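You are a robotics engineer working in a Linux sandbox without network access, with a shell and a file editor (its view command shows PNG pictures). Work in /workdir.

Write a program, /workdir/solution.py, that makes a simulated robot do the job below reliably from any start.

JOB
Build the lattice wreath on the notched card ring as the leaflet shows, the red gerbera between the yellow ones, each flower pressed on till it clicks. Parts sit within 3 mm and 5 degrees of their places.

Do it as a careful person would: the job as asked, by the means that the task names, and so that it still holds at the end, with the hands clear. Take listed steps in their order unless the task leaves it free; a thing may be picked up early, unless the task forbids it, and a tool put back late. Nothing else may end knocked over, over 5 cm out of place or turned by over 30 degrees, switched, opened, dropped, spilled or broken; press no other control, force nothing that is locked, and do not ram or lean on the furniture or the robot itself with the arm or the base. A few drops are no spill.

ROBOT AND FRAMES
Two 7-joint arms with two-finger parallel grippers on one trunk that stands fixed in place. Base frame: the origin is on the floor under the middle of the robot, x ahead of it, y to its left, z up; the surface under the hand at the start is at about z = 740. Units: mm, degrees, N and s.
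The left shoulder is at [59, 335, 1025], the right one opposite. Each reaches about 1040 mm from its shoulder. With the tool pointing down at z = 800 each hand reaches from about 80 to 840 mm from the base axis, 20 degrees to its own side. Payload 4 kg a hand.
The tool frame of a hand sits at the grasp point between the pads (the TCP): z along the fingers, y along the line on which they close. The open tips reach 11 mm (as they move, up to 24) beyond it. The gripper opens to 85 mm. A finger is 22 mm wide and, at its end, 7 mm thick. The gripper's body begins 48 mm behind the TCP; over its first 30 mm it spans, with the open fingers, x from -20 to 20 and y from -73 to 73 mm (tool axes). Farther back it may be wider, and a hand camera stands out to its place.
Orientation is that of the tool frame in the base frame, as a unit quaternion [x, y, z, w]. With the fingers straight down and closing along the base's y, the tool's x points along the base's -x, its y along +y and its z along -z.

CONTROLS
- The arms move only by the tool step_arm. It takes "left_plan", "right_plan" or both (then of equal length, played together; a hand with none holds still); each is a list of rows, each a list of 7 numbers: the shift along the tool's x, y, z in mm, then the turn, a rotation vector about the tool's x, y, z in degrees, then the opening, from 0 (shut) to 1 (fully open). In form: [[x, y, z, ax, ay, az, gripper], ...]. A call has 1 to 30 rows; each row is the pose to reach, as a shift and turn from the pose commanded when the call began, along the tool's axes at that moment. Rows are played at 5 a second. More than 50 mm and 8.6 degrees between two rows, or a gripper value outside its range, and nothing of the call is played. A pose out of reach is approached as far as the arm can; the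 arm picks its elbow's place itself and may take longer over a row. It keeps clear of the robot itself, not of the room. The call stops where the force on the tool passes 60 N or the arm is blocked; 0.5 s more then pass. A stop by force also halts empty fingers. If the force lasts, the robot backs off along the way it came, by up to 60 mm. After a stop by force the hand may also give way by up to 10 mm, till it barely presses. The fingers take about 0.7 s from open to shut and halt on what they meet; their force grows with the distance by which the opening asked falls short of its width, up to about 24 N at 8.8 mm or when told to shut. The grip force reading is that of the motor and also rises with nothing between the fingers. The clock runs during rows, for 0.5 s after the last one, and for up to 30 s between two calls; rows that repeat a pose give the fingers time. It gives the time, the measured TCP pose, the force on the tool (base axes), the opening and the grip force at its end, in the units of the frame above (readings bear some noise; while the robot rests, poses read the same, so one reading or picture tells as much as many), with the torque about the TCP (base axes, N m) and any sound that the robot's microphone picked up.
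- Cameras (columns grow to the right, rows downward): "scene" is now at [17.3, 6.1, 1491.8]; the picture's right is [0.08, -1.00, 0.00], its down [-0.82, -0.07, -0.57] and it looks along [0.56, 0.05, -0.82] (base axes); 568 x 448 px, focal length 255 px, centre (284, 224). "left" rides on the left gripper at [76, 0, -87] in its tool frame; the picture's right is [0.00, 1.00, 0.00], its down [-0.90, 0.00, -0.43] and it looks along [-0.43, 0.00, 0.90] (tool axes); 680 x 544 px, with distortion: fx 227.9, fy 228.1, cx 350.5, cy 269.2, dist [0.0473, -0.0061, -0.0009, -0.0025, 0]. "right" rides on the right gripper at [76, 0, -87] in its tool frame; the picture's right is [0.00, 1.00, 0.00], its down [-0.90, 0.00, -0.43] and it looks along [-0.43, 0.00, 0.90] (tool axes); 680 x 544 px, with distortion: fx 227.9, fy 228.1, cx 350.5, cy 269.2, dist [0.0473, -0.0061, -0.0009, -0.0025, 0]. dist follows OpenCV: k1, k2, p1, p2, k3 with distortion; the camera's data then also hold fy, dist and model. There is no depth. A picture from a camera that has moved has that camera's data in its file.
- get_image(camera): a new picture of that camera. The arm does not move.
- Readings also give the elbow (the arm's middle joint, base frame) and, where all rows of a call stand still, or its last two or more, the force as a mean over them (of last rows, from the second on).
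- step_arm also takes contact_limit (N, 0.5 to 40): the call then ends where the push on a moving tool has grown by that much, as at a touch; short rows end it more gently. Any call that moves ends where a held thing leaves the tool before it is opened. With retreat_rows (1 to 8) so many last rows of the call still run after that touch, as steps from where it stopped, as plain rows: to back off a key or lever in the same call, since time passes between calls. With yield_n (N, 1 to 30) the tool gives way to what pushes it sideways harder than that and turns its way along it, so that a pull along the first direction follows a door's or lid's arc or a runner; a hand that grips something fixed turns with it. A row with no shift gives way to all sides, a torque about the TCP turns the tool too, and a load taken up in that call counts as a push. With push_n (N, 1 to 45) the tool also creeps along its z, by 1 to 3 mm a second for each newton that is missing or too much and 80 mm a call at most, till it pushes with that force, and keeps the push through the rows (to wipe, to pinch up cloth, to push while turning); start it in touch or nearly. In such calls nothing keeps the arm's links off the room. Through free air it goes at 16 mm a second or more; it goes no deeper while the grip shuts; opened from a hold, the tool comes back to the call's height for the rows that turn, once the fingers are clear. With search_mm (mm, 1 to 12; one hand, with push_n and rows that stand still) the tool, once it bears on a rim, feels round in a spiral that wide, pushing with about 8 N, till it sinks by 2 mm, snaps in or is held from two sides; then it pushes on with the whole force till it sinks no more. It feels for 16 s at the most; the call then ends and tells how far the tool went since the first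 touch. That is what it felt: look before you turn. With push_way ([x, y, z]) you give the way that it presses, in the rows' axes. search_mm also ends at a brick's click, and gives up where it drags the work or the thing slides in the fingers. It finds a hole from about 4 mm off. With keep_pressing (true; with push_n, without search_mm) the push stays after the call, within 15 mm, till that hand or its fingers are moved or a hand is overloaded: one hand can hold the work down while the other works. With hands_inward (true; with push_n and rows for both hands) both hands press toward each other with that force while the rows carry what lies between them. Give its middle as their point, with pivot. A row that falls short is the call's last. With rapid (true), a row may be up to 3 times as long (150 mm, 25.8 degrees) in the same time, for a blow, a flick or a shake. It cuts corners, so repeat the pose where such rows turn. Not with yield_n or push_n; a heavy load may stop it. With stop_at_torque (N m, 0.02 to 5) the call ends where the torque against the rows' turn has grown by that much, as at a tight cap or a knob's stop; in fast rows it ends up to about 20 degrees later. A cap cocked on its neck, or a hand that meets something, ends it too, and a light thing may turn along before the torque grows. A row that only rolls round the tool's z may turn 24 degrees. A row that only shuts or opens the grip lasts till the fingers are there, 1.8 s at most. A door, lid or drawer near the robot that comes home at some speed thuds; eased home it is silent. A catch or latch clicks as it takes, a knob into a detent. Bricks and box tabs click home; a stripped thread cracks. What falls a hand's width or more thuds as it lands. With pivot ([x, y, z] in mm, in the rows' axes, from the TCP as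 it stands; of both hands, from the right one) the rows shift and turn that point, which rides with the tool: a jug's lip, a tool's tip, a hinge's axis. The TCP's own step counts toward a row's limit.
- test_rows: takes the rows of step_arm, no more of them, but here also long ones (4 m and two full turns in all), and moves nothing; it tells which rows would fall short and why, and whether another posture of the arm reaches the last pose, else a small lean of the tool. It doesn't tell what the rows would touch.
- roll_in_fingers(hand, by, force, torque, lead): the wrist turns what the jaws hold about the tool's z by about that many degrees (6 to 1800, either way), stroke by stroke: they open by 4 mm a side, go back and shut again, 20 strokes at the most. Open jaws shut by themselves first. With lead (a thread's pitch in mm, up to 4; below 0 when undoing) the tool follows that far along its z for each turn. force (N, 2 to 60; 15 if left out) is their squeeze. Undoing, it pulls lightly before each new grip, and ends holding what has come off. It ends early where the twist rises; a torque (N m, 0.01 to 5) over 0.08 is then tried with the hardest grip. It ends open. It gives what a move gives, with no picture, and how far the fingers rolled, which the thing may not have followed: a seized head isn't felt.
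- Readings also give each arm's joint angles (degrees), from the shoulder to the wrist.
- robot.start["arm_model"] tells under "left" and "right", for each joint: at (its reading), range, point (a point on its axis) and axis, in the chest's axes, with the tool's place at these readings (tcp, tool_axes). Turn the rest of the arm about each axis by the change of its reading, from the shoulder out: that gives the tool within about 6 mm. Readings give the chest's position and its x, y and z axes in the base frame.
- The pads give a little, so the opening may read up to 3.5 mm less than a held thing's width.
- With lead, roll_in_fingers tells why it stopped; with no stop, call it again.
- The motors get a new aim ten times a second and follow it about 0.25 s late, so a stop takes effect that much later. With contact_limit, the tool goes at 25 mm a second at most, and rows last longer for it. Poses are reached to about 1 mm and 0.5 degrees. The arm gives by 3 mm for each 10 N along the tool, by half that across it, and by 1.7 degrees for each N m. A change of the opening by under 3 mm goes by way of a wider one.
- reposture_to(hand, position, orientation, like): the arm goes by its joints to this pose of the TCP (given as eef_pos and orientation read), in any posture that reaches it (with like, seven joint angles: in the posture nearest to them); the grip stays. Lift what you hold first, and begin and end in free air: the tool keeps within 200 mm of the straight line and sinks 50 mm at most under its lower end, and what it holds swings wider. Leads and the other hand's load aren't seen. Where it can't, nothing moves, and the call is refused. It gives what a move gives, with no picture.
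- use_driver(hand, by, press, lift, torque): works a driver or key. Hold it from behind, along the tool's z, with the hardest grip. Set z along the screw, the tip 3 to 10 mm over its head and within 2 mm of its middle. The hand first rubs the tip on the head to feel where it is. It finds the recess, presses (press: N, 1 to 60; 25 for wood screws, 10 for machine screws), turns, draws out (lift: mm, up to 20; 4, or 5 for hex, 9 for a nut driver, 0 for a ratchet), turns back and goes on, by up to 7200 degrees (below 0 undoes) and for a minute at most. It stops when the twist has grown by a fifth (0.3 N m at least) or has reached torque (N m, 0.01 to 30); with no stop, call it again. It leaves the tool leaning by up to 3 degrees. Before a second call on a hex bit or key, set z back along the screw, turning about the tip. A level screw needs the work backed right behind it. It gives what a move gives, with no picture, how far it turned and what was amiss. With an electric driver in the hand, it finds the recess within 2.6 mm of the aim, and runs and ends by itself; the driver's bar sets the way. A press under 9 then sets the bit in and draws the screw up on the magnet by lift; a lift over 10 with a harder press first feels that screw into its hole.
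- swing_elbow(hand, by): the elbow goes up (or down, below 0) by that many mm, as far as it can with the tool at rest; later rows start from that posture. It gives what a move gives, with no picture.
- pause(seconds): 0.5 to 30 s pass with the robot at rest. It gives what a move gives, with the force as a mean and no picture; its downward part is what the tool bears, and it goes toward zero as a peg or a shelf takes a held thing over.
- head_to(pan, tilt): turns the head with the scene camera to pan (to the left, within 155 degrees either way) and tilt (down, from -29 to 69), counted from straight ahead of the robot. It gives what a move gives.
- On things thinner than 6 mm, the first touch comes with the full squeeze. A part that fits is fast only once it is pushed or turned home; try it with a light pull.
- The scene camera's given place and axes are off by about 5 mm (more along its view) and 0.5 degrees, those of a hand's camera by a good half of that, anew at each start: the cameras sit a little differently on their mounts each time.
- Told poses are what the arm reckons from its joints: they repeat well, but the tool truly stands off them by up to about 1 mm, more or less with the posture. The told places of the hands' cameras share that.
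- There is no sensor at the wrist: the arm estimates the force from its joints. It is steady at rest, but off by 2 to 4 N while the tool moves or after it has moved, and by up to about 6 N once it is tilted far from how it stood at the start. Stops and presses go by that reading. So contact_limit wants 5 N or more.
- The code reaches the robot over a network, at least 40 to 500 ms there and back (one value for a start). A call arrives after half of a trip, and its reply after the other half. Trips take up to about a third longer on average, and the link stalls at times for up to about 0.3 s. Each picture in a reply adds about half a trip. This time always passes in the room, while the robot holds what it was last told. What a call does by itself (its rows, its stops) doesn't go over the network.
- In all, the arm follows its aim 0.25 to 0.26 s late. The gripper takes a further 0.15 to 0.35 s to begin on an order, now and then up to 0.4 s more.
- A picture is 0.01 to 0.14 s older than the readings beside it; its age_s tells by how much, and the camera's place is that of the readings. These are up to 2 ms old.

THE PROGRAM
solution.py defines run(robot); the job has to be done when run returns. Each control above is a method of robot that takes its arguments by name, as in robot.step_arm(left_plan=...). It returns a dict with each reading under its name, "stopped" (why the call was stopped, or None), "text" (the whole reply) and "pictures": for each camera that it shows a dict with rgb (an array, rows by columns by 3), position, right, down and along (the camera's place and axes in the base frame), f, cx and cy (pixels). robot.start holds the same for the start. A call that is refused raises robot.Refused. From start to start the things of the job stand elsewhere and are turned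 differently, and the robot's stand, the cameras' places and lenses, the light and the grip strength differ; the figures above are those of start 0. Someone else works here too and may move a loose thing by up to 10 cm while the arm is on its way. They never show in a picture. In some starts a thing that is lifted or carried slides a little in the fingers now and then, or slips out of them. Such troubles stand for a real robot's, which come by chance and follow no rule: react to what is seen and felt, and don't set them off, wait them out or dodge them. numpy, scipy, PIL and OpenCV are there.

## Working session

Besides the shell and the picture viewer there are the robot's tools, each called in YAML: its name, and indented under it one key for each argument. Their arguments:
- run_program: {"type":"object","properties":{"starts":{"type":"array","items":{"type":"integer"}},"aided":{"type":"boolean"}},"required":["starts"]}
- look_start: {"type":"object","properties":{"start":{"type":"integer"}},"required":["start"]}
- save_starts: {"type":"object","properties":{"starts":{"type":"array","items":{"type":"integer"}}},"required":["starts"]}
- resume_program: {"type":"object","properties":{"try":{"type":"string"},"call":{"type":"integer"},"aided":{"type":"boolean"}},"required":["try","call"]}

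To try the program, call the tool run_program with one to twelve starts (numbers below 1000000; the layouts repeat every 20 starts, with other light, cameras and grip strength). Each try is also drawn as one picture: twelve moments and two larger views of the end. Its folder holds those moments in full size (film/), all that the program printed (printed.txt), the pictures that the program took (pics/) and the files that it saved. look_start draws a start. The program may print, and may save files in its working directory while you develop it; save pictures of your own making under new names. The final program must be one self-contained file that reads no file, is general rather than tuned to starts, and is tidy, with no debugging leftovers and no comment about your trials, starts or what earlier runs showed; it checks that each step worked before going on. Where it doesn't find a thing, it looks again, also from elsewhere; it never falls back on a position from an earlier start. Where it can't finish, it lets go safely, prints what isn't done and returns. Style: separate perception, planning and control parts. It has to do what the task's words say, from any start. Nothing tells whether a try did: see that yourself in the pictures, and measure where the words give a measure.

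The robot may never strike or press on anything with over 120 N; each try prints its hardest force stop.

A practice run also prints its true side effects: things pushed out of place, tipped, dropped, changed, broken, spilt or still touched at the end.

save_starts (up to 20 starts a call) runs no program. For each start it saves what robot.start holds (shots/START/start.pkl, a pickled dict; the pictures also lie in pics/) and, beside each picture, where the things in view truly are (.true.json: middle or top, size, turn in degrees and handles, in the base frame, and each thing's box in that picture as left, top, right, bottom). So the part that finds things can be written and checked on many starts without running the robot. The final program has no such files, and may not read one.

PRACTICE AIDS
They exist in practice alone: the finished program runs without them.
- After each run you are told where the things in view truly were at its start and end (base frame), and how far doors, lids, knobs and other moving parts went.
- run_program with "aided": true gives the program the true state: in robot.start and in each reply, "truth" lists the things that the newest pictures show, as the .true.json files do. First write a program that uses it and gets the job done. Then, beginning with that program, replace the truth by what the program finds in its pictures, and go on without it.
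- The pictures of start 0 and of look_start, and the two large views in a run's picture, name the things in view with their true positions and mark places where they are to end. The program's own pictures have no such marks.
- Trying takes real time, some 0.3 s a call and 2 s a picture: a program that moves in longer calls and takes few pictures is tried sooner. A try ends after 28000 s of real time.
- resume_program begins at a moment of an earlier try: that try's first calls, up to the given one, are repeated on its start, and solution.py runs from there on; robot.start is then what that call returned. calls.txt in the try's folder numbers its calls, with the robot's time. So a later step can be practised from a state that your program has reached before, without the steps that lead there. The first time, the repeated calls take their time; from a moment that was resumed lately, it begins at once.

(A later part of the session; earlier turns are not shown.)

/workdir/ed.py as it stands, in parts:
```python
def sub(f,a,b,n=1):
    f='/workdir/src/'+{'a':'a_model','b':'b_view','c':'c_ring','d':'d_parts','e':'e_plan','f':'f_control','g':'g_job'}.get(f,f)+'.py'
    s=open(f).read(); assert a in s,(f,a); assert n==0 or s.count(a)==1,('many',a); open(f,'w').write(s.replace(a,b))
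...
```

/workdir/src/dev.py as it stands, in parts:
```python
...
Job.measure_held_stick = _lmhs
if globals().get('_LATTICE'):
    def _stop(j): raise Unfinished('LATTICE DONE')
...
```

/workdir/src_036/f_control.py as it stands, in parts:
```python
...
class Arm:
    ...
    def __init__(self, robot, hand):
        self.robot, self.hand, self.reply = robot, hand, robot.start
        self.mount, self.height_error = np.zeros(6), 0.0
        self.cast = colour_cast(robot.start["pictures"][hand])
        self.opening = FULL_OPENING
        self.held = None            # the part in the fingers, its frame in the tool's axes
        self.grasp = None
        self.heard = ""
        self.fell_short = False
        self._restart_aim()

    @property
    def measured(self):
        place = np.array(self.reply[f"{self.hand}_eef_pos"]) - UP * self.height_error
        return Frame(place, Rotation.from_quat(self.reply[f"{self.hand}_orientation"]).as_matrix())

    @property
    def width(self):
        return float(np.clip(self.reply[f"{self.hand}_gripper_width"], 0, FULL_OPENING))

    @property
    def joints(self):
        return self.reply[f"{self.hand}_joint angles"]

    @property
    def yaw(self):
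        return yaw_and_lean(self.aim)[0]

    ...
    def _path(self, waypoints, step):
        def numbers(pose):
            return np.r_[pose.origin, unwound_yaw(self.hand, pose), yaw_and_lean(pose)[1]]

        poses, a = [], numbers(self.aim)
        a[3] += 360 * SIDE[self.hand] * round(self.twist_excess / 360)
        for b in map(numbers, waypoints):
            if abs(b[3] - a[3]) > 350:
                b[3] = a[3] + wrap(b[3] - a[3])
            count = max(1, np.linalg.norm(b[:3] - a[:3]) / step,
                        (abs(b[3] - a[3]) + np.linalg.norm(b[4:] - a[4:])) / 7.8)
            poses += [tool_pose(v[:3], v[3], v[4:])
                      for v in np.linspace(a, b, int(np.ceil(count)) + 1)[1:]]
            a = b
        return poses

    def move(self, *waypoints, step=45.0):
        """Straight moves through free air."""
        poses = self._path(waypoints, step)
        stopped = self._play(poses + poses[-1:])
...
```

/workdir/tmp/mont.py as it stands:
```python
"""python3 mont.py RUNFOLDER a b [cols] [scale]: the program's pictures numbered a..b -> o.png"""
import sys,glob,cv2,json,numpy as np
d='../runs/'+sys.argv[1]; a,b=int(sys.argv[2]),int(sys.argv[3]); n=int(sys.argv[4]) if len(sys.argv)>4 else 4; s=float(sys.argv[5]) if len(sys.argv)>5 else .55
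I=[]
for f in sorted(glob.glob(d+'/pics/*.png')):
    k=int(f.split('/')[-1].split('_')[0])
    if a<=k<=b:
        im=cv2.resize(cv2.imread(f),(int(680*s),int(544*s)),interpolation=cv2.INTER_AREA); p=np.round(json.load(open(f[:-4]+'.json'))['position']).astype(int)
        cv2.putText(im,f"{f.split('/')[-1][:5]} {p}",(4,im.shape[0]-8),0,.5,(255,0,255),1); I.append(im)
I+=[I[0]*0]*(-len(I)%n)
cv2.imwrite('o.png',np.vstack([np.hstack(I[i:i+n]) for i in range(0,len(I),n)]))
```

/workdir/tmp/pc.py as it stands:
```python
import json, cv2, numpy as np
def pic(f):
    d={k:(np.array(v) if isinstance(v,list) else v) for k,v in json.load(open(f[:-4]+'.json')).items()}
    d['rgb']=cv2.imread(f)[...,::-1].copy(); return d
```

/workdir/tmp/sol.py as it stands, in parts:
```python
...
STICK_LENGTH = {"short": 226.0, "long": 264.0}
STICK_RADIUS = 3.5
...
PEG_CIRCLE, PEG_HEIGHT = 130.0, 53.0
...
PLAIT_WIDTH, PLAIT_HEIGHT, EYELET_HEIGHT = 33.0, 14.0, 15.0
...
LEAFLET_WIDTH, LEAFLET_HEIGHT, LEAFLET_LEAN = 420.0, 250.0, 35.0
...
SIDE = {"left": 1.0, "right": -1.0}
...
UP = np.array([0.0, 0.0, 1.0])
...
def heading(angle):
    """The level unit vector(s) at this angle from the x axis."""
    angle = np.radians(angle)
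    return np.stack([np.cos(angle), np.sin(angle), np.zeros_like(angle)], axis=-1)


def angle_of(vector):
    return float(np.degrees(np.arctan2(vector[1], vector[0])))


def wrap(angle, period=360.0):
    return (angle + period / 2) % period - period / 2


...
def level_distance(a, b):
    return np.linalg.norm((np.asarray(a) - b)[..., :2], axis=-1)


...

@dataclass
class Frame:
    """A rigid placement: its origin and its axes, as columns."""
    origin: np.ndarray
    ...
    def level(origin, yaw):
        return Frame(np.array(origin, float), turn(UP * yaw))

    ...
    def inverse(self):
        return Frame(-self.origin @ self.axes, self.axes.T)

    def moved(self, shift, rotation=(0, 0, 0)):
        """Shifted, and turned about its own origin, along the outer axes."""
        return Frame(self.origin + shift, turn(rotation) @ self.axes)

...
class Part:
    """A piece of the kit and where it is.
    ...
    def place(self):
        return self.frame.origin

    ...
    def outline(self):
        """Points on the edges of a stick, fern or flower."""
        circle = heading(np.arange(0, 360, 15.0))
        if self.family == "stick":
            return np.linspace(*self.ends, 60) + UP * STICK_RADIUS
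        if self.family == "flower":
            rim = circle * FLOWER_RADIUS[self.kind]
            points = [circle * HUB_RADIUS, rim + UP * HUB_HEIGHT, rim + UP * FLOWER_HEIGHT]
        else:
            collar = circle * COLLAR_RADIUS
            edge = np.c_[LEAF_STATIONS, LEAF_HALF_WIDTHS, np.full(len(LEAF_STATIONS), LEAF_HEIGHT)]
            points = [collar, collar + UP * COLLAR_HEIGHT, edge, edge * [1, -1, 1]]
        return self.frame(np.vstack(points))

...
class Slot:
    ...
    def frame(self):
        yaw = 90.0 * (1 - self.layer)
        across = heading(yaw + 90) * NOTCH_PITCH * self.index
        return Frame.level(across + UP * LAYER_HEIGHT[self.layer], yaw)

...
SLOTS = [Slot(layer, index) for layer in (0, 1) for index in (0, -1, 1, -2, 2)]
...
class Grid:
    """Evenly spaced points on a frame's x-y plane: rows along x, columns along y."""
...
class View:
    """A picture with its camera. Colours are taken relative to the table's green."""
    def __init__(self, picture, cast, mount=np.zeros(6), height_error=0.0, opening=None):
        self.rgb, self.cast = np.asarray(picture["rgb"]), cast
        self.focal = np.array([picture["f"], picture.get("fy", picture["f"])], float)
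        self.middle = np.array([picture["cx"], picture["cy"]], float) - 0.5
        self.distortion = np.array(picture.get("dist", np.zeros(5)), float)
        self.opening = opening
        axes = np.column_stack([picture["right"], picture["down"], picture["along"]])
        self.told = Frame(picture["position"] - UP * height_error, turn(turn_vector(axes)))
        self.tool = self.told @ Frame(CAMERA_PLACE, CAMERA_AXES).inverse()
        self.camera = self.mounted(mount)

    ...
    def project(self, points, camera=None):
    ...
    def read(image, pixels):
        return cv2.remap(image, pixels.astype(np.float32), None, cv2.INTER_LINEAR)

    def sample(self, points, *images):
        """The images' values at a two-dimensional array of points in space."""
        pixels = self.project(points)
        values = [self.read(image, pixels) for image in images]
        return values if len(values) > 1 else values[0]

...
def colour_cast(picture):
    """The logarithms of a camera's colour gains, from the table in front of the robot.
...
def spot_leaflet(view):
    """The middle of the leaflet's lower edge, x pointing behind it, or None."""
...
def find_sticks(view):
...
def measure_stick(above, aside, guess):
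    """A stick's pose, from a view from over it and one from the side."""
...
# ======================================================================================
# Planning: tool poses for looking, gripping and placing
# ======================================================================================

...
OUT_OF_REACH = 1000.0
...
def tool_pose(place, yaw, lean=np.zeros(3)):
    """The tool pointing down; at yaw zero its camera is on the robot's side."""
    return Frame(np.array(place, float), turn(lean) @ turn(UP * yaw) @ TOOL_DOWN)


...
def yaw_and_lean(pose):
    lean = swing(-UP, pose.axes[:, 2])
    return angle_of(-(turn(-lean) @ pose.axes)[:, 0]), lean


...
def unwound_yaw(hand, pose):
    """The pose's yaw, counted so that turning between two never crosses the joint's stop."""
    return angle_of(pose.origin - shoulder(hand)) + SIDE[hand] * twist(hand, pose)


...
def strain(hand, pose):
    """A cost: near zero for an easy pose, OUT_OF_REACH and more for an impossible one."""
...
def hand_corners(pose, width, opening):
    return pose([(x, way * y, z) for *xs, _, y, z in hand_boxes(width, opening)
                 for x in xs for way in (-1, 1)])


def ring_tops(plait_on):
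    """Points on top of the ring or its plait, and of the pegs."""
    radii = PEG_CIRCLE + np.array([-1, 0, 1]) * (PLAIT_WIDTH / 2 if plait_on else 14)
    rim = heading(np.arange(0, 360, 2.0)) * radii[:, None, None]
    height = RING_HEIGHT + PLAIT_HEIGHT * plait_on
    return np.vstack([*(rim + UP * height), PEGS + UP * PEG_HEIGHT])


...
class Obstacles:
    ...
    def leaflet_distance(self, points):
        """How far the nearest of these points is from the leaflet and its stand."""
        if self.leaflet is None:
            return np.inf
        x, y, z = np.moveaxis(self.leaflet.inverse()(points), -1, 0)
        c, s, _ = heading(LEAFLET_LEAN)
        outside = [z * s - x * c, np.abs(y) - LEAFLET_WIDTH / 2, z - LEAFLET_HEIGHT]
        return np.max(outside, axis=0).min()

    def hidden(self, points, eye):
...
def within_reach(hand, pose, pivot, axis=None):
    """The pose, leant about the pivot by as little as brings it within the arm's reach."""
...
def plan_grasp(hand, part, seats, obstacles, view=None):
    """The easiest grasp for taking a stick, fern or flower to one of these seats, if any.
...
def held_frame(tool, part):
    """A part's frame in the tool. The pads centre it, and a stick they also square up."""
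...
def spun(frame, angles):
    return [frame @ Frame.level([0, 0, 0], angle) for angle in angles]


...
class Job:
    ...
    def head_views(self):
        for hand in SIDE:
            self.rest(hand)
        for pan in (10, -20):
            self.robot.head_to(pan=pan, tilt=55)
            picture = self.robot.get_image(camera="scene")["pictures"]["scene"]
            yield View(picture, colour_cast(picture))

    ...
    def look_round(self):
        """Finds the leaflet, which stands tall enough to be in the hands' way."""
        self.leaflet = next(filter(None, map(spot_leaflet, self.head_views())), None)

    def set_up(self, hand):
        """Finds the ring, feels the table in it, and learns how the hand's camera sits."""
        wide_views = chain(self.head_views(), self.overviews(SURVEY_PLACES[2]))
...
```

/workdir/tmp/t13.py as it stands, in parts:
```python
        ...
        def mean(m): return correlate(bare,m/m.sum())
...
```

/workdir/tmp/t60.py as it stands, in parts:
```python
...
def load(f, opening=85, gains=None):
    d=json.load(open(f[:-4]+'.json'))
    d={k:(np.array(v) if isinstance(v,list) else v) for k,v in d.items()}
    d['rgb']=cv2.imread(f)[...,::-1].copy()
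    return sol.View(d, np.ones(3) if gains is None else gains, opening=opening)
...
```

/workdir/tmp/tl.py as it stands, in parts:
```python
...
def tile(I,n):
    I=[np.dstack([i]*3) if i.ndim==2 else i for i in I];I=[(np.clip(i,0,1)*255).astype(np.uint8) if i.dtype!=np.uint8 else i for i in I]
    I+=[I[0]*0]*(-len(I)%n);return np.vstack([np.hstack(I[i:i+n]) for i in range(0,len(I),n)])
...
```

View /workdir/tmp/o.png

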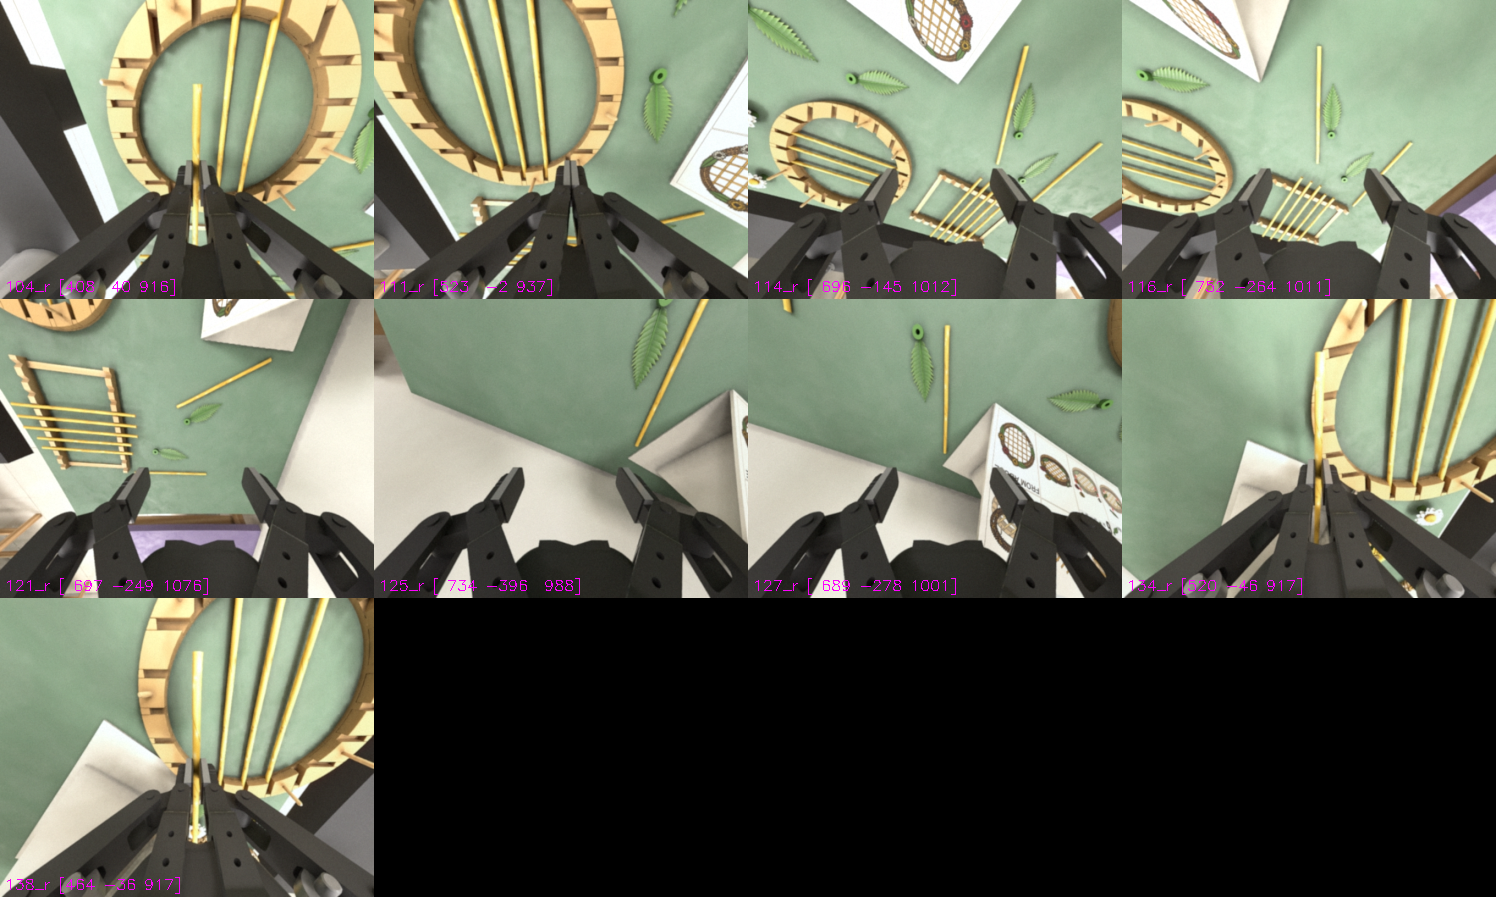

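```bash
cd /workdir/tmp
cat > leaf.py <<'EOF'
"""Leaflet shift between the first head view and the last film picture: python3 leaf.py 041 042"""
import sys,glob,os
os.environ['OMP_NUM_THREADS']='1'
from multiprocessing import Pool
from sol import *
from pc import pic
cv2.setNumThreads(1)
def one(d):
    F=sorted(glob.glob(d+'/pics/*_scene.png'))
    if len(F)<2: return d,None
    p=pic(F[1]); q=dict(pic(F[-1])); q['rgb']=cv2.imread(sorted(glob.glob(d+'/film/*.png'))[-1])[...,::-1].copy()
    if q['rgb'].shape!=p['rgb'].shape: q['rgb']=cv2.resize(q['rgb'],p['rgb'].shape[1::-1])
    c=colour_cast(p); a,b=spot_leaflet(View(p,c)),spot_leaflet(View(q,colour_cast(q)))
    if not a or not b: return d,None
    return d,(level_distance(a.origin,b.origin),b.yaw-a.yaw)
if __name__=='__main__':
    for run in sys.argv[1:]:
        with Pool(2) as P: X=P.map(one,sorted(glob.glob(f'../runs/{run}_start*')))
        print(run,len(X),'max',max([round(x[0]) for d,x in X if x] or [0]),[(d.split('start')[-1],x and np.round(x).tolist()) for d,x in X if not x or x[0]>8 or abs(x[1])>2.1])
EOF
time python3 leaf.py 042 041 040 039 036 032 029 028 027 020 014
```

```text
042 12 max 508 [('2052', [508.0, 6.0]), ('2053', [52.0, 0.0]), ('2054', [44.0, 0.0]), ('2055', [458.0, 0.0]), ('2056', [455.0, 0.0]), ('2057', [462.0, 4.0]), ('2058', [490.0, 4.0]), ('2059', [75.0, 0.0]), ('2060', [504.0, 0.0]), ('2061', [263.0, -22.0]), ('2062', [28.0, -4.0]), ('2063', [476.0, 6.0])]
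041 12 max 484 [('2040', [42.0, 0.0]), ('2041', [7.0, -6.0]), ('2042', [480.0, 2.0]), ('2043', [484.0, 6.0]), ('2044', [72.0, 0.0]), ('2045', [62.0, -2.0]), ('2046', [63.0, 0.0]), ('2047', [452.0, 0.0]), ('2048', [61.0, 0.0]), ('2049', [53.0, 0.0]), ('2050', [57.0, -4.0]), ('2051', [71.0, -2.0])]
040 6 max 505 [('2002', [486.0, 4.0]), ('2032', [505.0, 6.0]), ('2035', [468.0, 0.0]), ('2036', [457.0, 0.0]), ('2037', [464.0, 4.0]), ('2039', [78.0, 0.0])]
039 8 max 509 [('1005', [52.0, -2.0]), ('1008', [62.0, 0.0]), ('1011', [8.0, -2.0]), ('1026', [71.0, -4.0]), ('1034', [48.0, 0.0]), ('2032', [509.0, 6.0]), ('2035', [466.0, 0.0]), ('2038', [498.0, 4.0])]
036 10 max 510 [('2016', [57.0, 0.0]), ('2017', [457.0, 4.0]), ('2018', [491.0, 6.0]), ('2019', [472.0, -2.0]), ('2020', [510.0, 0.0]), ('2021', [61.0, -4.0]), ('2022', [485.0, 4.0]), ('2023', [483.0, 6.0]), ('2024', [466.0, -4.0]), ('2025', [462.0, 4.0])]
032 12 max 514 [('84', [71.0, 0.0]), ('85', [447.0, 4.0]), ('86', [66.0, 0.0]), ('87', [457.0, 0.0]), ('88', [59.0, 0.0]), ('89', [55.0, 0.0]), ('90', [27.0, 0.0]), ('91', [77.0, -4.0]), ('92', [514.0, 6.0]), ('93', [456.0, 4.0]), ('94', [46.0, 0.0]), ('95', [58.0, 0.0])]
029 12 max 501 [('116', [457.0, 0.0]), ('117', [459.0, 4.0]), ('118', [478.0, 4.0]), ('119', [469.0, 0.0]), ('120', [501.0, 0.0]), ('121', [482.0, 6.0]), ('122', [481.0, 4.0]), ('123', [482.0, 4.0]), ('124', [70.0, 0.0]), ('125', [462.0, 4.0]), ('127', [82.0, 0.0]), ('128', [60.0, 0.0])]
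028 12 max 508 [('104', [70.0, 0.0]), ('105', [53.0, -2.0]), ('106', [70.0, -2.0]), ('107', [82.0, 0.0]), ('108', [58.0, 0.0]), ('109', [53.0, 0.0]), ('110', [477.0, 0.0]), ('111', [67.0, -2.0]), ('112', [508.0, 8.0]), ('113', [452.0, 4.0]), ('114', [43.0, 0.0]), ('115', [463.0, 0.0])]
027 12 max 507 [('72', [507.0, 6.0]), ('73', [449.0, 4.0]), ('74', [43.0, 0.0]), ('75', [57.0, 0.0]), ('76', [448.0, 0.0]), ('77', [468.0, 0.0]), ('78', [493.0, 6.0]), ('79', [77.0, 0.0]), ('80', [494.0, 0.0]), ('81', [482.0, 6.0]), ('82', [474.0, 4.0]), ('83', [491.0, 6.0])]
020 12 max 510 [('60', [510.0, 0.0]), ('61', [12.0, -4.0]), ('62', [474.0, 4.0]), ('63', [482.0, 6.0]), ('64', [73.0, 0.0]), ('65', [451.0, 4.0]), ('66', [63.0, 0.0]), ('67', [455.0, 0.0]), ('68', [66.0, 8.0]), ('69', [52.0, 0.0]), ('70', [476.0, 4.0]), ('71', [416.0, 12.0])]
014 12 max 510 [('20', [510.0, 0.0]), ('21', [98.0, 2.0]), ('22', [486.0, 4.0]), ('23', [8.0, -6.0]), ('24', [74.0, -4.0]), ('25', [59.0, -2.0]), ('26', [6.0, -4.0]), ('27', [456.0, 0.0]), ('28', [65.0, 0.0]), ('29', [51.0, 0.0]), ('30', [473.0, 4.0]), ('31', [65.0, -2.0])]
real	0m33.709s
user	0m58.103s
sys	0m1.803s
```

```bash
cd /workdir/tmp; cat > leaf.py <<'EOF'
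"""Share of the leaflet's print that is at the same pixels in an early and the last film picture."""
import sys,glob,cv2,numpy as np
from scipy import ndimage as N
def one(d):
    F=sorted(glob.glob(d+'/film/*.png')); last=cv2.imread(F[-1])
    g=lambda im: (lambda x:x-cv2.GaussianBlur(x,(0,0),1.5))(cv2.cvtColor(im,cv2.COLOR_BGR2GRAY).astype(np.float32))
    L=g(last); lum=last.min(axis=2).astype(np.float32)
    ink=(N.maximum_filter(lum,7)>.85*np.percentile(lum,95))&(np.abs(L)>12)
    dens=N.uniform_filter(ink.astype(np.float32),(50,70)); y,x=np.unravel_index(dens.argmax(),dens.shape)
    box=np.s_[max(0,y-30):y+30,max(0,x-40):x+40]; u=lambda a:N.uniform_filter(a,9); best=0
    for f in F[1:4]:
        if int(f.split('_')[-1][:-5])>100 and f!=F[1]: continue
        E=g(cv2.imread(f)); best=np.maximum(best,u(E*L)/np.sqrt(u(E*E)*u(L*L)+1e-3))
    return float((best[box][ink[box]]>.85).mean())
for run in sys.argv[1:]:
    X={d.split('start')[-1]:one(d) for d in sorted(glob.glob(f'../runs/{run}_start*'))}
    print(run,len(X),'median %.2f'%np.median(list(X.values())),{k:round(v,2) for k,v in X.items() if v<.5})
EOF
python3 leaf.py 042 041 040 039 037 036 032 030 029 028 027 020 014
```

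```text
042 12 median 0.23 {'2052': 0.44, '2053': 0.28, '2054': 0.31, '2055': 0.22, '2056': 0.16, '2057': 0.3, '2058': 0.17, '2059': 0.11, '2060': 0.23, '2061': 0.0, '2062': 0.24, '2063': 0.17}
041 12 median 0.25 {'2040': 0.29, '2041': 0.17, '2042': 0.14, '2043': 0.19, '2044': 0.33, '2045': 0.12, '2046': 0.25, '2047': 0.28, '2048': 0.33, '2049': 0.22, '2050': 0.26, '2051': 0.25}
040 6 median 0.19 {'2002': 0.16, '2032': 0.25, '2035': 0.11, '2036': 0.28, '2037': 0.22, '2039': 0.05}
039 8 median 0.24 {'1005': 0.32, '1008': 0.13, '1011': 0.1, '1026': 0.11, '1034': 0.3, '2032': 0.4, '2035': 0.18, '2038': 0.34}
037 8 median 0.34 {'2030': 0.11, '2031': 0.34, '2032': 0.39, '2033': 0.21, '2034': 0.37, '2035': 0.02, '2038': 0.34}
036 10 median 0.25 {'2016': 0.25, '2017': 0.12, '2018': 0.25, '2019': 0.2, '2020': 0.09, '2021': 0.37, '2022': 0.29, '2023': 0.25, '2025': 0.17}
032 12 median 0.26 {'84': 0.14, '85': 0.28, '86': 0.12, '87': 0.24, '88': 0.29, '89': 0.09, '90': 0.0, '91': 0.11, '92': 0.33, '93': 0.41, '94': 0.32, '95': 0.27}
030 10 median 0.20 {'129': 0.29, '130': 0.0, '131': 0.2, '132': 0.16, '133': 0.35, '134': 0.3, '135': 0.2, '136': 0.04, '137': 0.28, '138': 0.15}
029 12 median 0.23 {'116': 0.29, '117': 0.39, '118': 0.13, '119': 0.16, '120': 0.12, '121': 0.27, '122': 0.24, '123': 0.15, '124': 0.28, '125': 0.22, '127': 0.12, '128': 0.46}
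028 12 median 0.19 {'104': 0.23, '105': 0.23, '106': 0.15, '107': 0.15, '108': 0.15, '109': 0.32, '110': 0.32, '111': 0.15, '112': 0.15, '113': 0.14, '114': 0.36, '115': 0.33}
027 12 median 0.26 {'72': 0.32, '73': 0.13, '74': 0.27, '75': 0.07, '76': 0.11, '77': 0.36, '78': 0.18, '79': 0.26, '80': 0.26, '81': 0.35, '82': 0.42, '83': 0.14}
020 12 median 0.20 {'60': 0.12, '61': 0.08, '62': 0.27, '63': 0.39, '64': 0.22, '65': 0.21, '66': 0.19, '67': 0.22, '68': 0.16, '69': 0.14, '70': 0.34, '71': 0.12}
014 12 median 0.24 {'20': 0.14, '21': 0.29, '22': 0.29, '23': 0.25, '24': 0.18, '25': 0.0, '26': 0.11, '27': 0.18, '28': 0.27, '29': 0.27, '30': 0.37, '31': 0.23}
```

```bash
cd /workdir/tmp; cat > leaf.py <<'EOF'
"""Pixels by which the leaflet's print moved against the room between early and last film pictures."""
import sys,glob,cv2,numpy as np
from scipy import ndimage as N
S=cv2.SIFT_create(contrastThreshold=0.015); M=cv2.BFMatcher()
def feats(f):
    im=cv2.imread(f); k,d=S.detectAndCompute(cv2.resize(cv2.cvtColor(im,cv2.COLOR_BGR2GRAY),None,fx=2,fy=2,interpolation=cv2.INTER_CUBIC),None)
    return im,np.array([p.pt for p in k])/2,d
def one(d):
    F=sorted(glob.glob(d+'/film/*.png')); last,P,D=feats(F[-1])
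    L=cv2.cvtColor(last,cv2.COLOR_BGR2GRAY).astype(np.float32); L-=cv2.GaussianBlur(L,(0,0),1.5); lum=last.min(axis=2).astype(np.float32)
    ink=(N.maximum_filter(lum,7)>.85*np.percentile(lum,95))&(np.abs(L)>12)
    dens=N.uniform_filter(ink.astype(np.float32),(50,70)); y,x=np.unravel_index(dens.argmax(),dens.shape); best=(0,-1)
    for f in F[:4]:
        if int(f.split('_')[-1][:-5])>90 and f not in F[:2]: continue
        _,Q,E=feats(f); m=[a for a,b in M.knnMatch(D,E,k=2) if a.distance<.75*b.distance]
        p,q=P[[a.queryIdx for a in m]],Q[[a.trainIdx for a in m]]; off=np.abs(p-[x,y])
        on=(off<[42,32]).all(axis=1); room=(off>[70,55]).any(axis=1)
        H,_=cv2.findHomography(p[room],q[room],cv2.RANSAC,1.0)
        if H is None or on.sum()<5: continue
        r=cv2.perspectiveTransform(p[on][None],H)[0]-q[on]
        best=max(best,(int(on.sum()),float(np.median(np.linalg.norm(r,axis=1)))))
    return best[1]
for run in sys.argv[1:]:
    X={d.split('start')[-1]:one(d) for d in sorted(glob.glob(f'../runs/{run}_start*'))}
    print(run,len(X),'median %.2f px'%np.median(list(X.values())),{k:round(v,1) for k,v in X.items() if not 0<=v<1.5})
EOF
time python3 leaf.py 042 041 040 039 037 036 032 030 029 028 027 020 014
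```

```text
042 12 median 1.26 px {'2055': 2.6, '2058': 2.1, '2059': 2.2, '2061': 76.1}
041 12 median 2.00 px {'2040': 1.8, '2042': 2.4, '2043': 3.6, '2044': 2.1, '2045': 1.9, '2046': 6.7, '2048': 3.4, '2050': 1.6, '2051': 7.6}
040 6 median 1.83 px {'2036': 2.4, '2037': 4.7, '2039': 12.9}
039 8 median 0.79 px {'1005': 2.0, '2038': 4.8}
037 8 median 0.65 px {'2038': 2.0}
036 10 median 0.86 px {'2016': 1.7, '2019': 10.2, '2022': 1.5, '2025': 3.0}
032 12 median 1.30 px {'84': 2.2, '85': 3.4, '89': 2.8, '90': 4.6}
030 10 median 2.23 px {'130': 3.6, '132': 5.7, '135': 2.8, '136': 4.4, '137': 7.5, '138': 1.7}
029 12 median 0.84 px {'116': 3.6, '119': 10.2, '125': 2.6, '128': 2.8}
028 12 median 1.14 px {'104': 3.5, '107': 2.0, '110': 5.3, '112': 3.6, '115': 5.9}
027 12 median 1.09 px {'72': 3.7, '74': 1.5, '75': 2.3, '79': 13.7, '81': 2.1}
020 12 median 0.69 px {'68': 1.8}
014 12 median 1.20 px {'20': 2.1, '21': 1.6, '27': 20.4, '31': 2.3}
real	4m37.494s
user	6m3.987s
sys	0m24.092s
```

```bash
cd /workdir/tmp; cat > t92.py <<'EOF'
import glob,cv2,numpy as np
C=[]
for r in ['014_start27','027_start79','040_start2039','036_start2019','029_start119','041_start2051','041_start2046']:
    F=sorted(glob.glob(f'../runs/{r}/film/*.png'))
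    c=np.vstack([cv2.resize(cv2.imread(f)[40:300,90:480],None,fx=.68,fy=.68,interpolation=cv2.INTER_AREA) for f in (F[1],F[2],F[-1])]); cv2.putText(c,r,(3,15),0,.5,(255,0,255),1); C.append(c)
cv2.imwrite('o.png',np.hstack(C))
EOF
python3 t92.py
```

```text
(no output)
```

View /workdir/tmp/o.png

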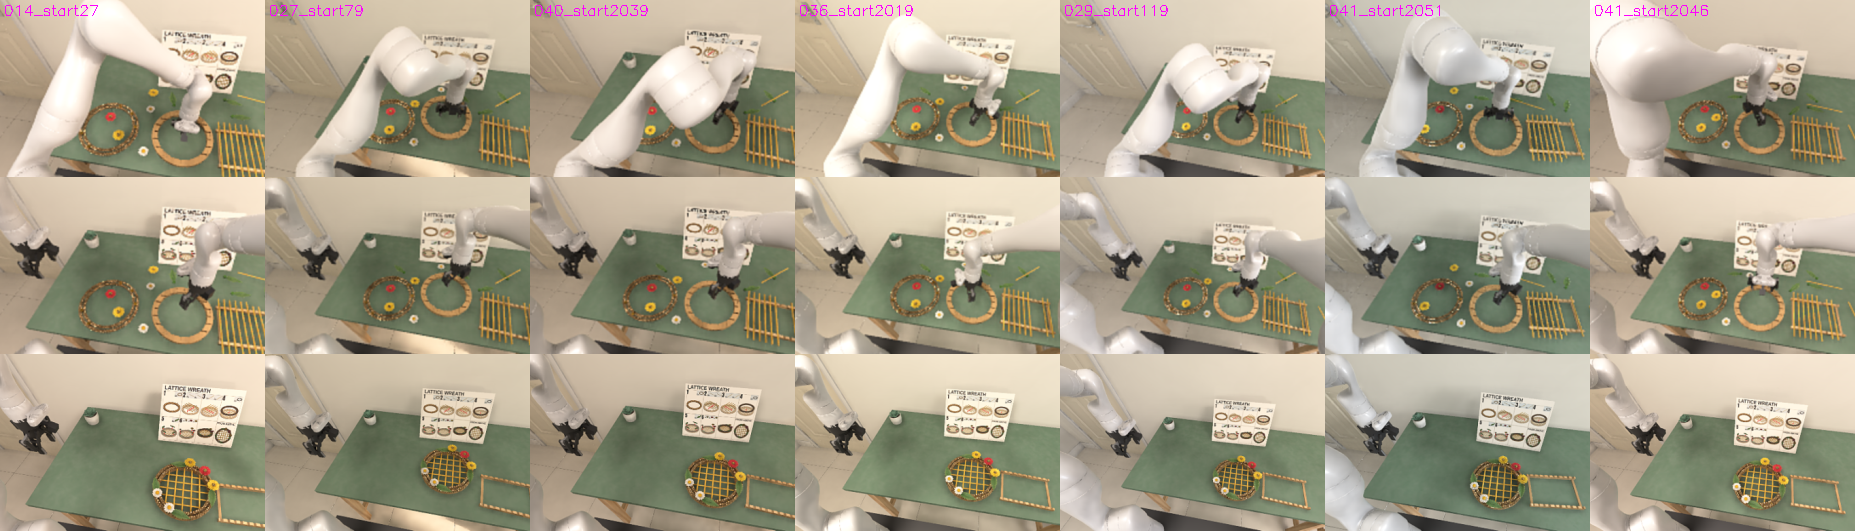

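```bash
cd /workdir; cp -r src tmp/src_041; cat > tmp/e92.py <<'EOF'
import sys; sys.path.insert(0,'/workdir')
from ed import *
sub('a','''        """Points on the edges of a stick, fern or flower."""
        circle = heading(np.arange(0, 360, 15.0))
        if self.family == "stick":
            return np.linspace(*self.ends, 60) + UP * STICK_RADIUS
        if self.family == "flower":
''','''        """Points on its edges."""
        circle = heading(np.arange(0, 360, 15.0))
        if self.family == "stick":
            return np.linspace(*self.ends, 60) + UP * STICK_RADIUS
        if self.family == "plait":
            points = [circle * (PEG_CIRCLE + PLAIT_WIDTH / 2)]
        elif self.family == "flower":
''')
sub('e','''# Planning: tool poses for looking, gripping and placing
''','''# Planning: tool poses for looking, gripping and placing, and the ways between them
''')
sub('e','''@dataclass
class Obstacles:
''','''def leaflet_distances(leaflet, points):
    """How far these points are from the leaflet and its stand."""
    x, y, z = np.moveaxis(leaflet.inverse()(points), -1, 0)
    c, s, _ = heading(LEAFLET_LEAN)
    return np.max([z * s - x * c, np.abs(y) - LEAFLET_WIDTH / 2, z - LEAFLET_HEIGHT], axis=0)


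def straight_path(hand, way, step, windings=0):
    """Poses a row apart along a way, at whose start the last joint has made so many more turns."""
    def numbers(pose):
        return np.r_[pose.origin, unwound_yaw(hand, pose), yaw_and_lean(pose)[1]]

    poses, a = [], numbers(way[0])
    a[3] += 360 * SIDE[hand] * windings
    for b in map(numbers, way[1:]):
        if abs(b[3] - a[3]) > 350:
            b[3] = a[3] + wrap(b[3] - a[3])
        count = max(1, np.linalg.norm(b[:3] - a[:3]) / step,
                    (abs(b[3] - a[3]) + np.linalg.norm(b[4:] - a[4:])) / 7.8)
        poses += [tool_pose(v[:3], v[3], v[4:])
                  for v in np.linspace(a, b, int(np.ceil(count)) + 1)[1:]]
        a = b
    return poses


def way_round(leaflet, hand, way, body):
    """The way with its longest leg bent, if that takes the body near the leaflet.

    The body is made of points in the tool's axes: the hand and what it holds.
    """
    def nearness(leg):
        points = [pose(body) for pose in straight_path(hand, leg, 15.0)]
        return (np.maximum(30 - leaflet_distances(leaflet, points).min(axis=1), 0) ** 2).sum()

    def lengths(poses):
        return [level_distance(a.origin, b.origin) for a, b in zip(poses, poses[1:])]

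    def retreats(pose):
        away = heading(angle_of(pose.origin - leaflet([600, 0, 0])))
        poses = (pose.moved(away * distance) for distance in (50, 100, 160, 240))
        return [[]] + [[pose] for pose in poses if strain(hand, pose) < OUT_OF_REACH]

    k = int(np.argmax(lengths(way)))
    start, end = way[k:k + 2]
    if leaflet is None or max(lengths(way)) < 40 or not nearness([start, end]):
        return way
    legs = ([start, *first, *last, end] for first, last in product(retreats(start), retreats(end)))
    return way[:k] + min(legs, key=lambda leg: nearness(leg) + 6 * sum(lengths(leg))) + way[k + 2:]


@dataclass
class Obstacles:
''')
sub('e','''        if self.leaflet is None:
            return np.inf
        x, y, z = np.moveaxis(self.leaflet.inverse()(points), -1, 0)
        c, s, _ = heading(LEAFLET_LEAN)
        outside = [z * s - x * c, np.abs(y) - LEAFLET_WIDTH / 2, z - LEAFLET_HEIGHT]
        return np.max(outside, axis=0).min()
''','''        return leaflet_distances(self.leaflet, points).min() if self.leaflet else np.inf
''')
sub('f','''        def numbers(pose):
            return np.r_[pose.origin, unwound_yaw(self.hand, pose), yaw_and_lean(pose)[1]]

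        poses, a = [], numbers(self.aim)
        a[3] += 360 * SIDE[self.hand] * round(self.twist_excess / 360)
        for b in map(numbers, waypoints):
            if abs(b[3] - a[3]) > 350:
                b[3] = a[3] + wrap(b[3] - a[3])
            count = max(1, np.linalg.norm(b[:3] - a[:3]) / step,
                        (abs(b[3] - a[3]) + np.linalg.norm(b[4:] - a[4:])) / 7.8)
            poses += [tool_pose(v[:3], v[3], v[4:])
                      for v in np.linspace(a, b, int(np.ceil(count)) + 1)[1:]]
            a = b
        return poses

    def move(self, *waypoints, step=45.0):
        """Straight moves through free air."""
''','''        way = way_round(self.leaflet, self.hand, [self.aim, *waypoints], self.body)
        return straight_path(self.hand, way, step, round(self.twist_excess / 360))

    def move(self, *waypoints, step=45.0):
        """Moves through free air: straight, unless the leaflet is in the way."""
''')
sub('f','''        self.grasp = None
        self.heard''','''        self.grasp = self.leaflet = None
        self.heard''')
sub('f','''    @property
    def droop(self):''','''    @property
    def body(self):
        """Points on the hand and on what it holds, in the tool's axes."""
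        opening = max(self.width, self.opening)
        corners = hand_corners(Frame(np.zeros(3), np.eye(3)), self.width, opening)
        return np.vstack([corners, self.held.outline]) if self.held else corners

    @property
    def droop(self):''')
sub('g','''self.head_views())), None)
''','''self.head_views())), None)
        for arm in self.arms.values():
            arm.leaflet = self.leaflet
''')
EOF
python3 tmp/e92.py; grep -n "Part(part.kind, held_frame" src/f_control.py; grep -n "held.ends\|held.length" src/*.py
```

```text
213:        self.held, self.grasp = Part(part.kind, held_frame(self.measured, part)), grasp
src/f_control.py:72:        lowest = self.aim(self.held.ends)[:, 2].min()
```

```bash
cd /workdir; cat > tmp/e93.py <<'EOF'
import sys; sys.path.insert(0,'/workdir')
from ed import *
sub('f','''        self.held, self.grasp = Part(part.kind, held_frame(self.measured, part)), grasp
''','''        self.held = Part(part.kind, held_frame(self.measured, part), STICK_LENGTH.get(part.kind, 0))
        self.grasp = grasp
''')
s=open('/workdir/src/dev.py').read()
s=s.replace("if globals().get('_LATTICE'):","""_wr = way_round
def way_round(leaflet, hand, way, body):
    r = _wr(leaflet, hand, way, body)
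    if leaflet:
        room = lambda w: leaflet_distances(leaflet, [p(body) for p in straight_path(hand, w, 10.0)]).min()
        if len(r) != len(way) or room(r) < 12: print(f'  #{_S.n}', 'DETOUR' if len(r) != len(way) else 'CLOSE', hand, 'room %.0f -> %.0f' % (room(way), room(r)), 'held' * (len(body) > 20), [p.origin.round().astype(int).tolist() for p in r])
    return r
if globals().get('_LATTICE'):""")
open('/workdir/src/dev.py','w').write(s)
EOF
python3 tmp/e93.py; ./build.sh dev; python3 tmp/undefined.py tmp/sol.py; cd tmp; cat > t93.py <<'EOF'
from sol import *
from pc import pic
import glob,time
np.set_printoptions(suppress=True,precision=1,linewidth=200)
d='../runs/042_start2061'
p=pic(sorted(glob.glob(d+'/pics/*_scene.png'))[1]); L=spot_leaflet(View(p,colour_cast(p))); print(L.origin,L.yaw)
cast=colour_cast(pic(d+'/pics/000_right.png'))
v=lambda n,o=85.:View(pic(f'{d}/pics/{n}_right.png'),cast,opening=o)
g=max(find_sticks(v(121)),key=lambda s:s.place[0]); st=measure_stick(v(127),v(125),g); print(st.kind,st.ends,leaflet_distances(L,st.ends))
# where the hand camera sees the stand's corners
def at(view,px):
    G=Grid(Frame.level([800,-200,740],0),250,250,1).points; return G.reshape(-1,3)[np.linalg.norm(view.project(G)-px,axis=-1).argmin()]
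print('corners',[(c,L.inverse()(c)) for c in (at(v(121),np.array([202,339-299])/.55),at(v(121),np.array([293,351-299])/.55))])
ring=Frame.level([447,-18,740],0); ob=Obstacles(L,ring(ring_tops(False)),[])
seats=[ring@s for s in spun(SLOTS[3].frame,(0,180))]; gr=plan_grasp('right',st,seats,ob,v(127)); print(gr.pose.origin,yaw_and_lean(gr.pose))
held=Part('short',held_frame(gr.pose,st),226); body=np.vstack([hand_corners(Frame(np.zeros(3),np.eye(3)),7,7),held.outline])
a=gr.pose.moved(UP*25); b=gr.pose.moved(UP*66); b=within_reach('right',b,b.origin); way=[a,b,v(134).tool]
t=time.time(); r=way_round(L,'right',way,body); print(time.time()-t,[p.origin for p in r])
for w in (way,r): print(leaflet_distances(L,[p(body) for p in straight_path('right',w,35.)]).min(axis=1))
EOF
python3 t93.py
```

```text
unused globals ['Slot', 'run']
unused methods []
long lines []
[746.5  34.9 740. ] -6.000000000000001
short [[ 649.7 -296.4  746.8]
 [ 854.5 -201.9  748.1]] [129.6  14.2]
corners [(array([ 718., -165.,  740.]), array([  -7.4, -201.8,    0. ])), (array([ 911., -187.,  740.]), array([ 186.8, -203.5,    0. ]))]
[ 733.9 -257.5  766. ] (24.77534377804535, array([ 0., -0.,  0.]))
0.03710150718688965 [array([ 733.9, -257.5,  791. ]), array([ 733.9, -257.5,  832. ]), array([ 640.4, -292.8,  832. ]), array([519.4,  29. , 829.9])]
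[ 14.1  14.1 -21.3 -18.5   7.6  34.5  62.   90.  118.6 147.5 174.4 193.2 210.4]
[ 14.1  14.1  29.   44.   59.   24.7  45.3  66.8  89.3 112.5 136.4 160.7 185.3 198.7 210.4]
```

```bash
cd /workdir/tmp; cat > t94.py <<'EOF'
from sol import *
from pc import pic
from tl import tile
import glob,json
I=[]
for s in range(2040,2060):
    d=glob.glob(f'../runs/04[12]_start{s}')[0]
    p=pic(sorted(glob.glob(d+'/pics/*_scene.png'))[1]); v=View(p,colour_cast(p))
    G=Grid(Frame.level([650,50,740],180),480,950,0.19); im=v.sample(G.points,v.rgb).copy()
    for f in glob.glob(d+'/pics/*.json'):
        if 'scene' in f or '/000_' in f: continue
        c=np.array(json.load(open(f))['position']); q=(G.frame.inverse()(c)[:2]+[480,950])*.19
        cv2.circle(im,(int(q[1]),int(q[0])),1,(255,0,255) if c[2]<960 else (0,0,255),-1)
    cv2.putText(im,str(s),(3,12),0,.4,(0,0,0),1); I.append(im)
cv2.imwrite('o.png',tile(I,5)[...,::-1])
EOF
python3 t94.py
```

```text
(no output)
```

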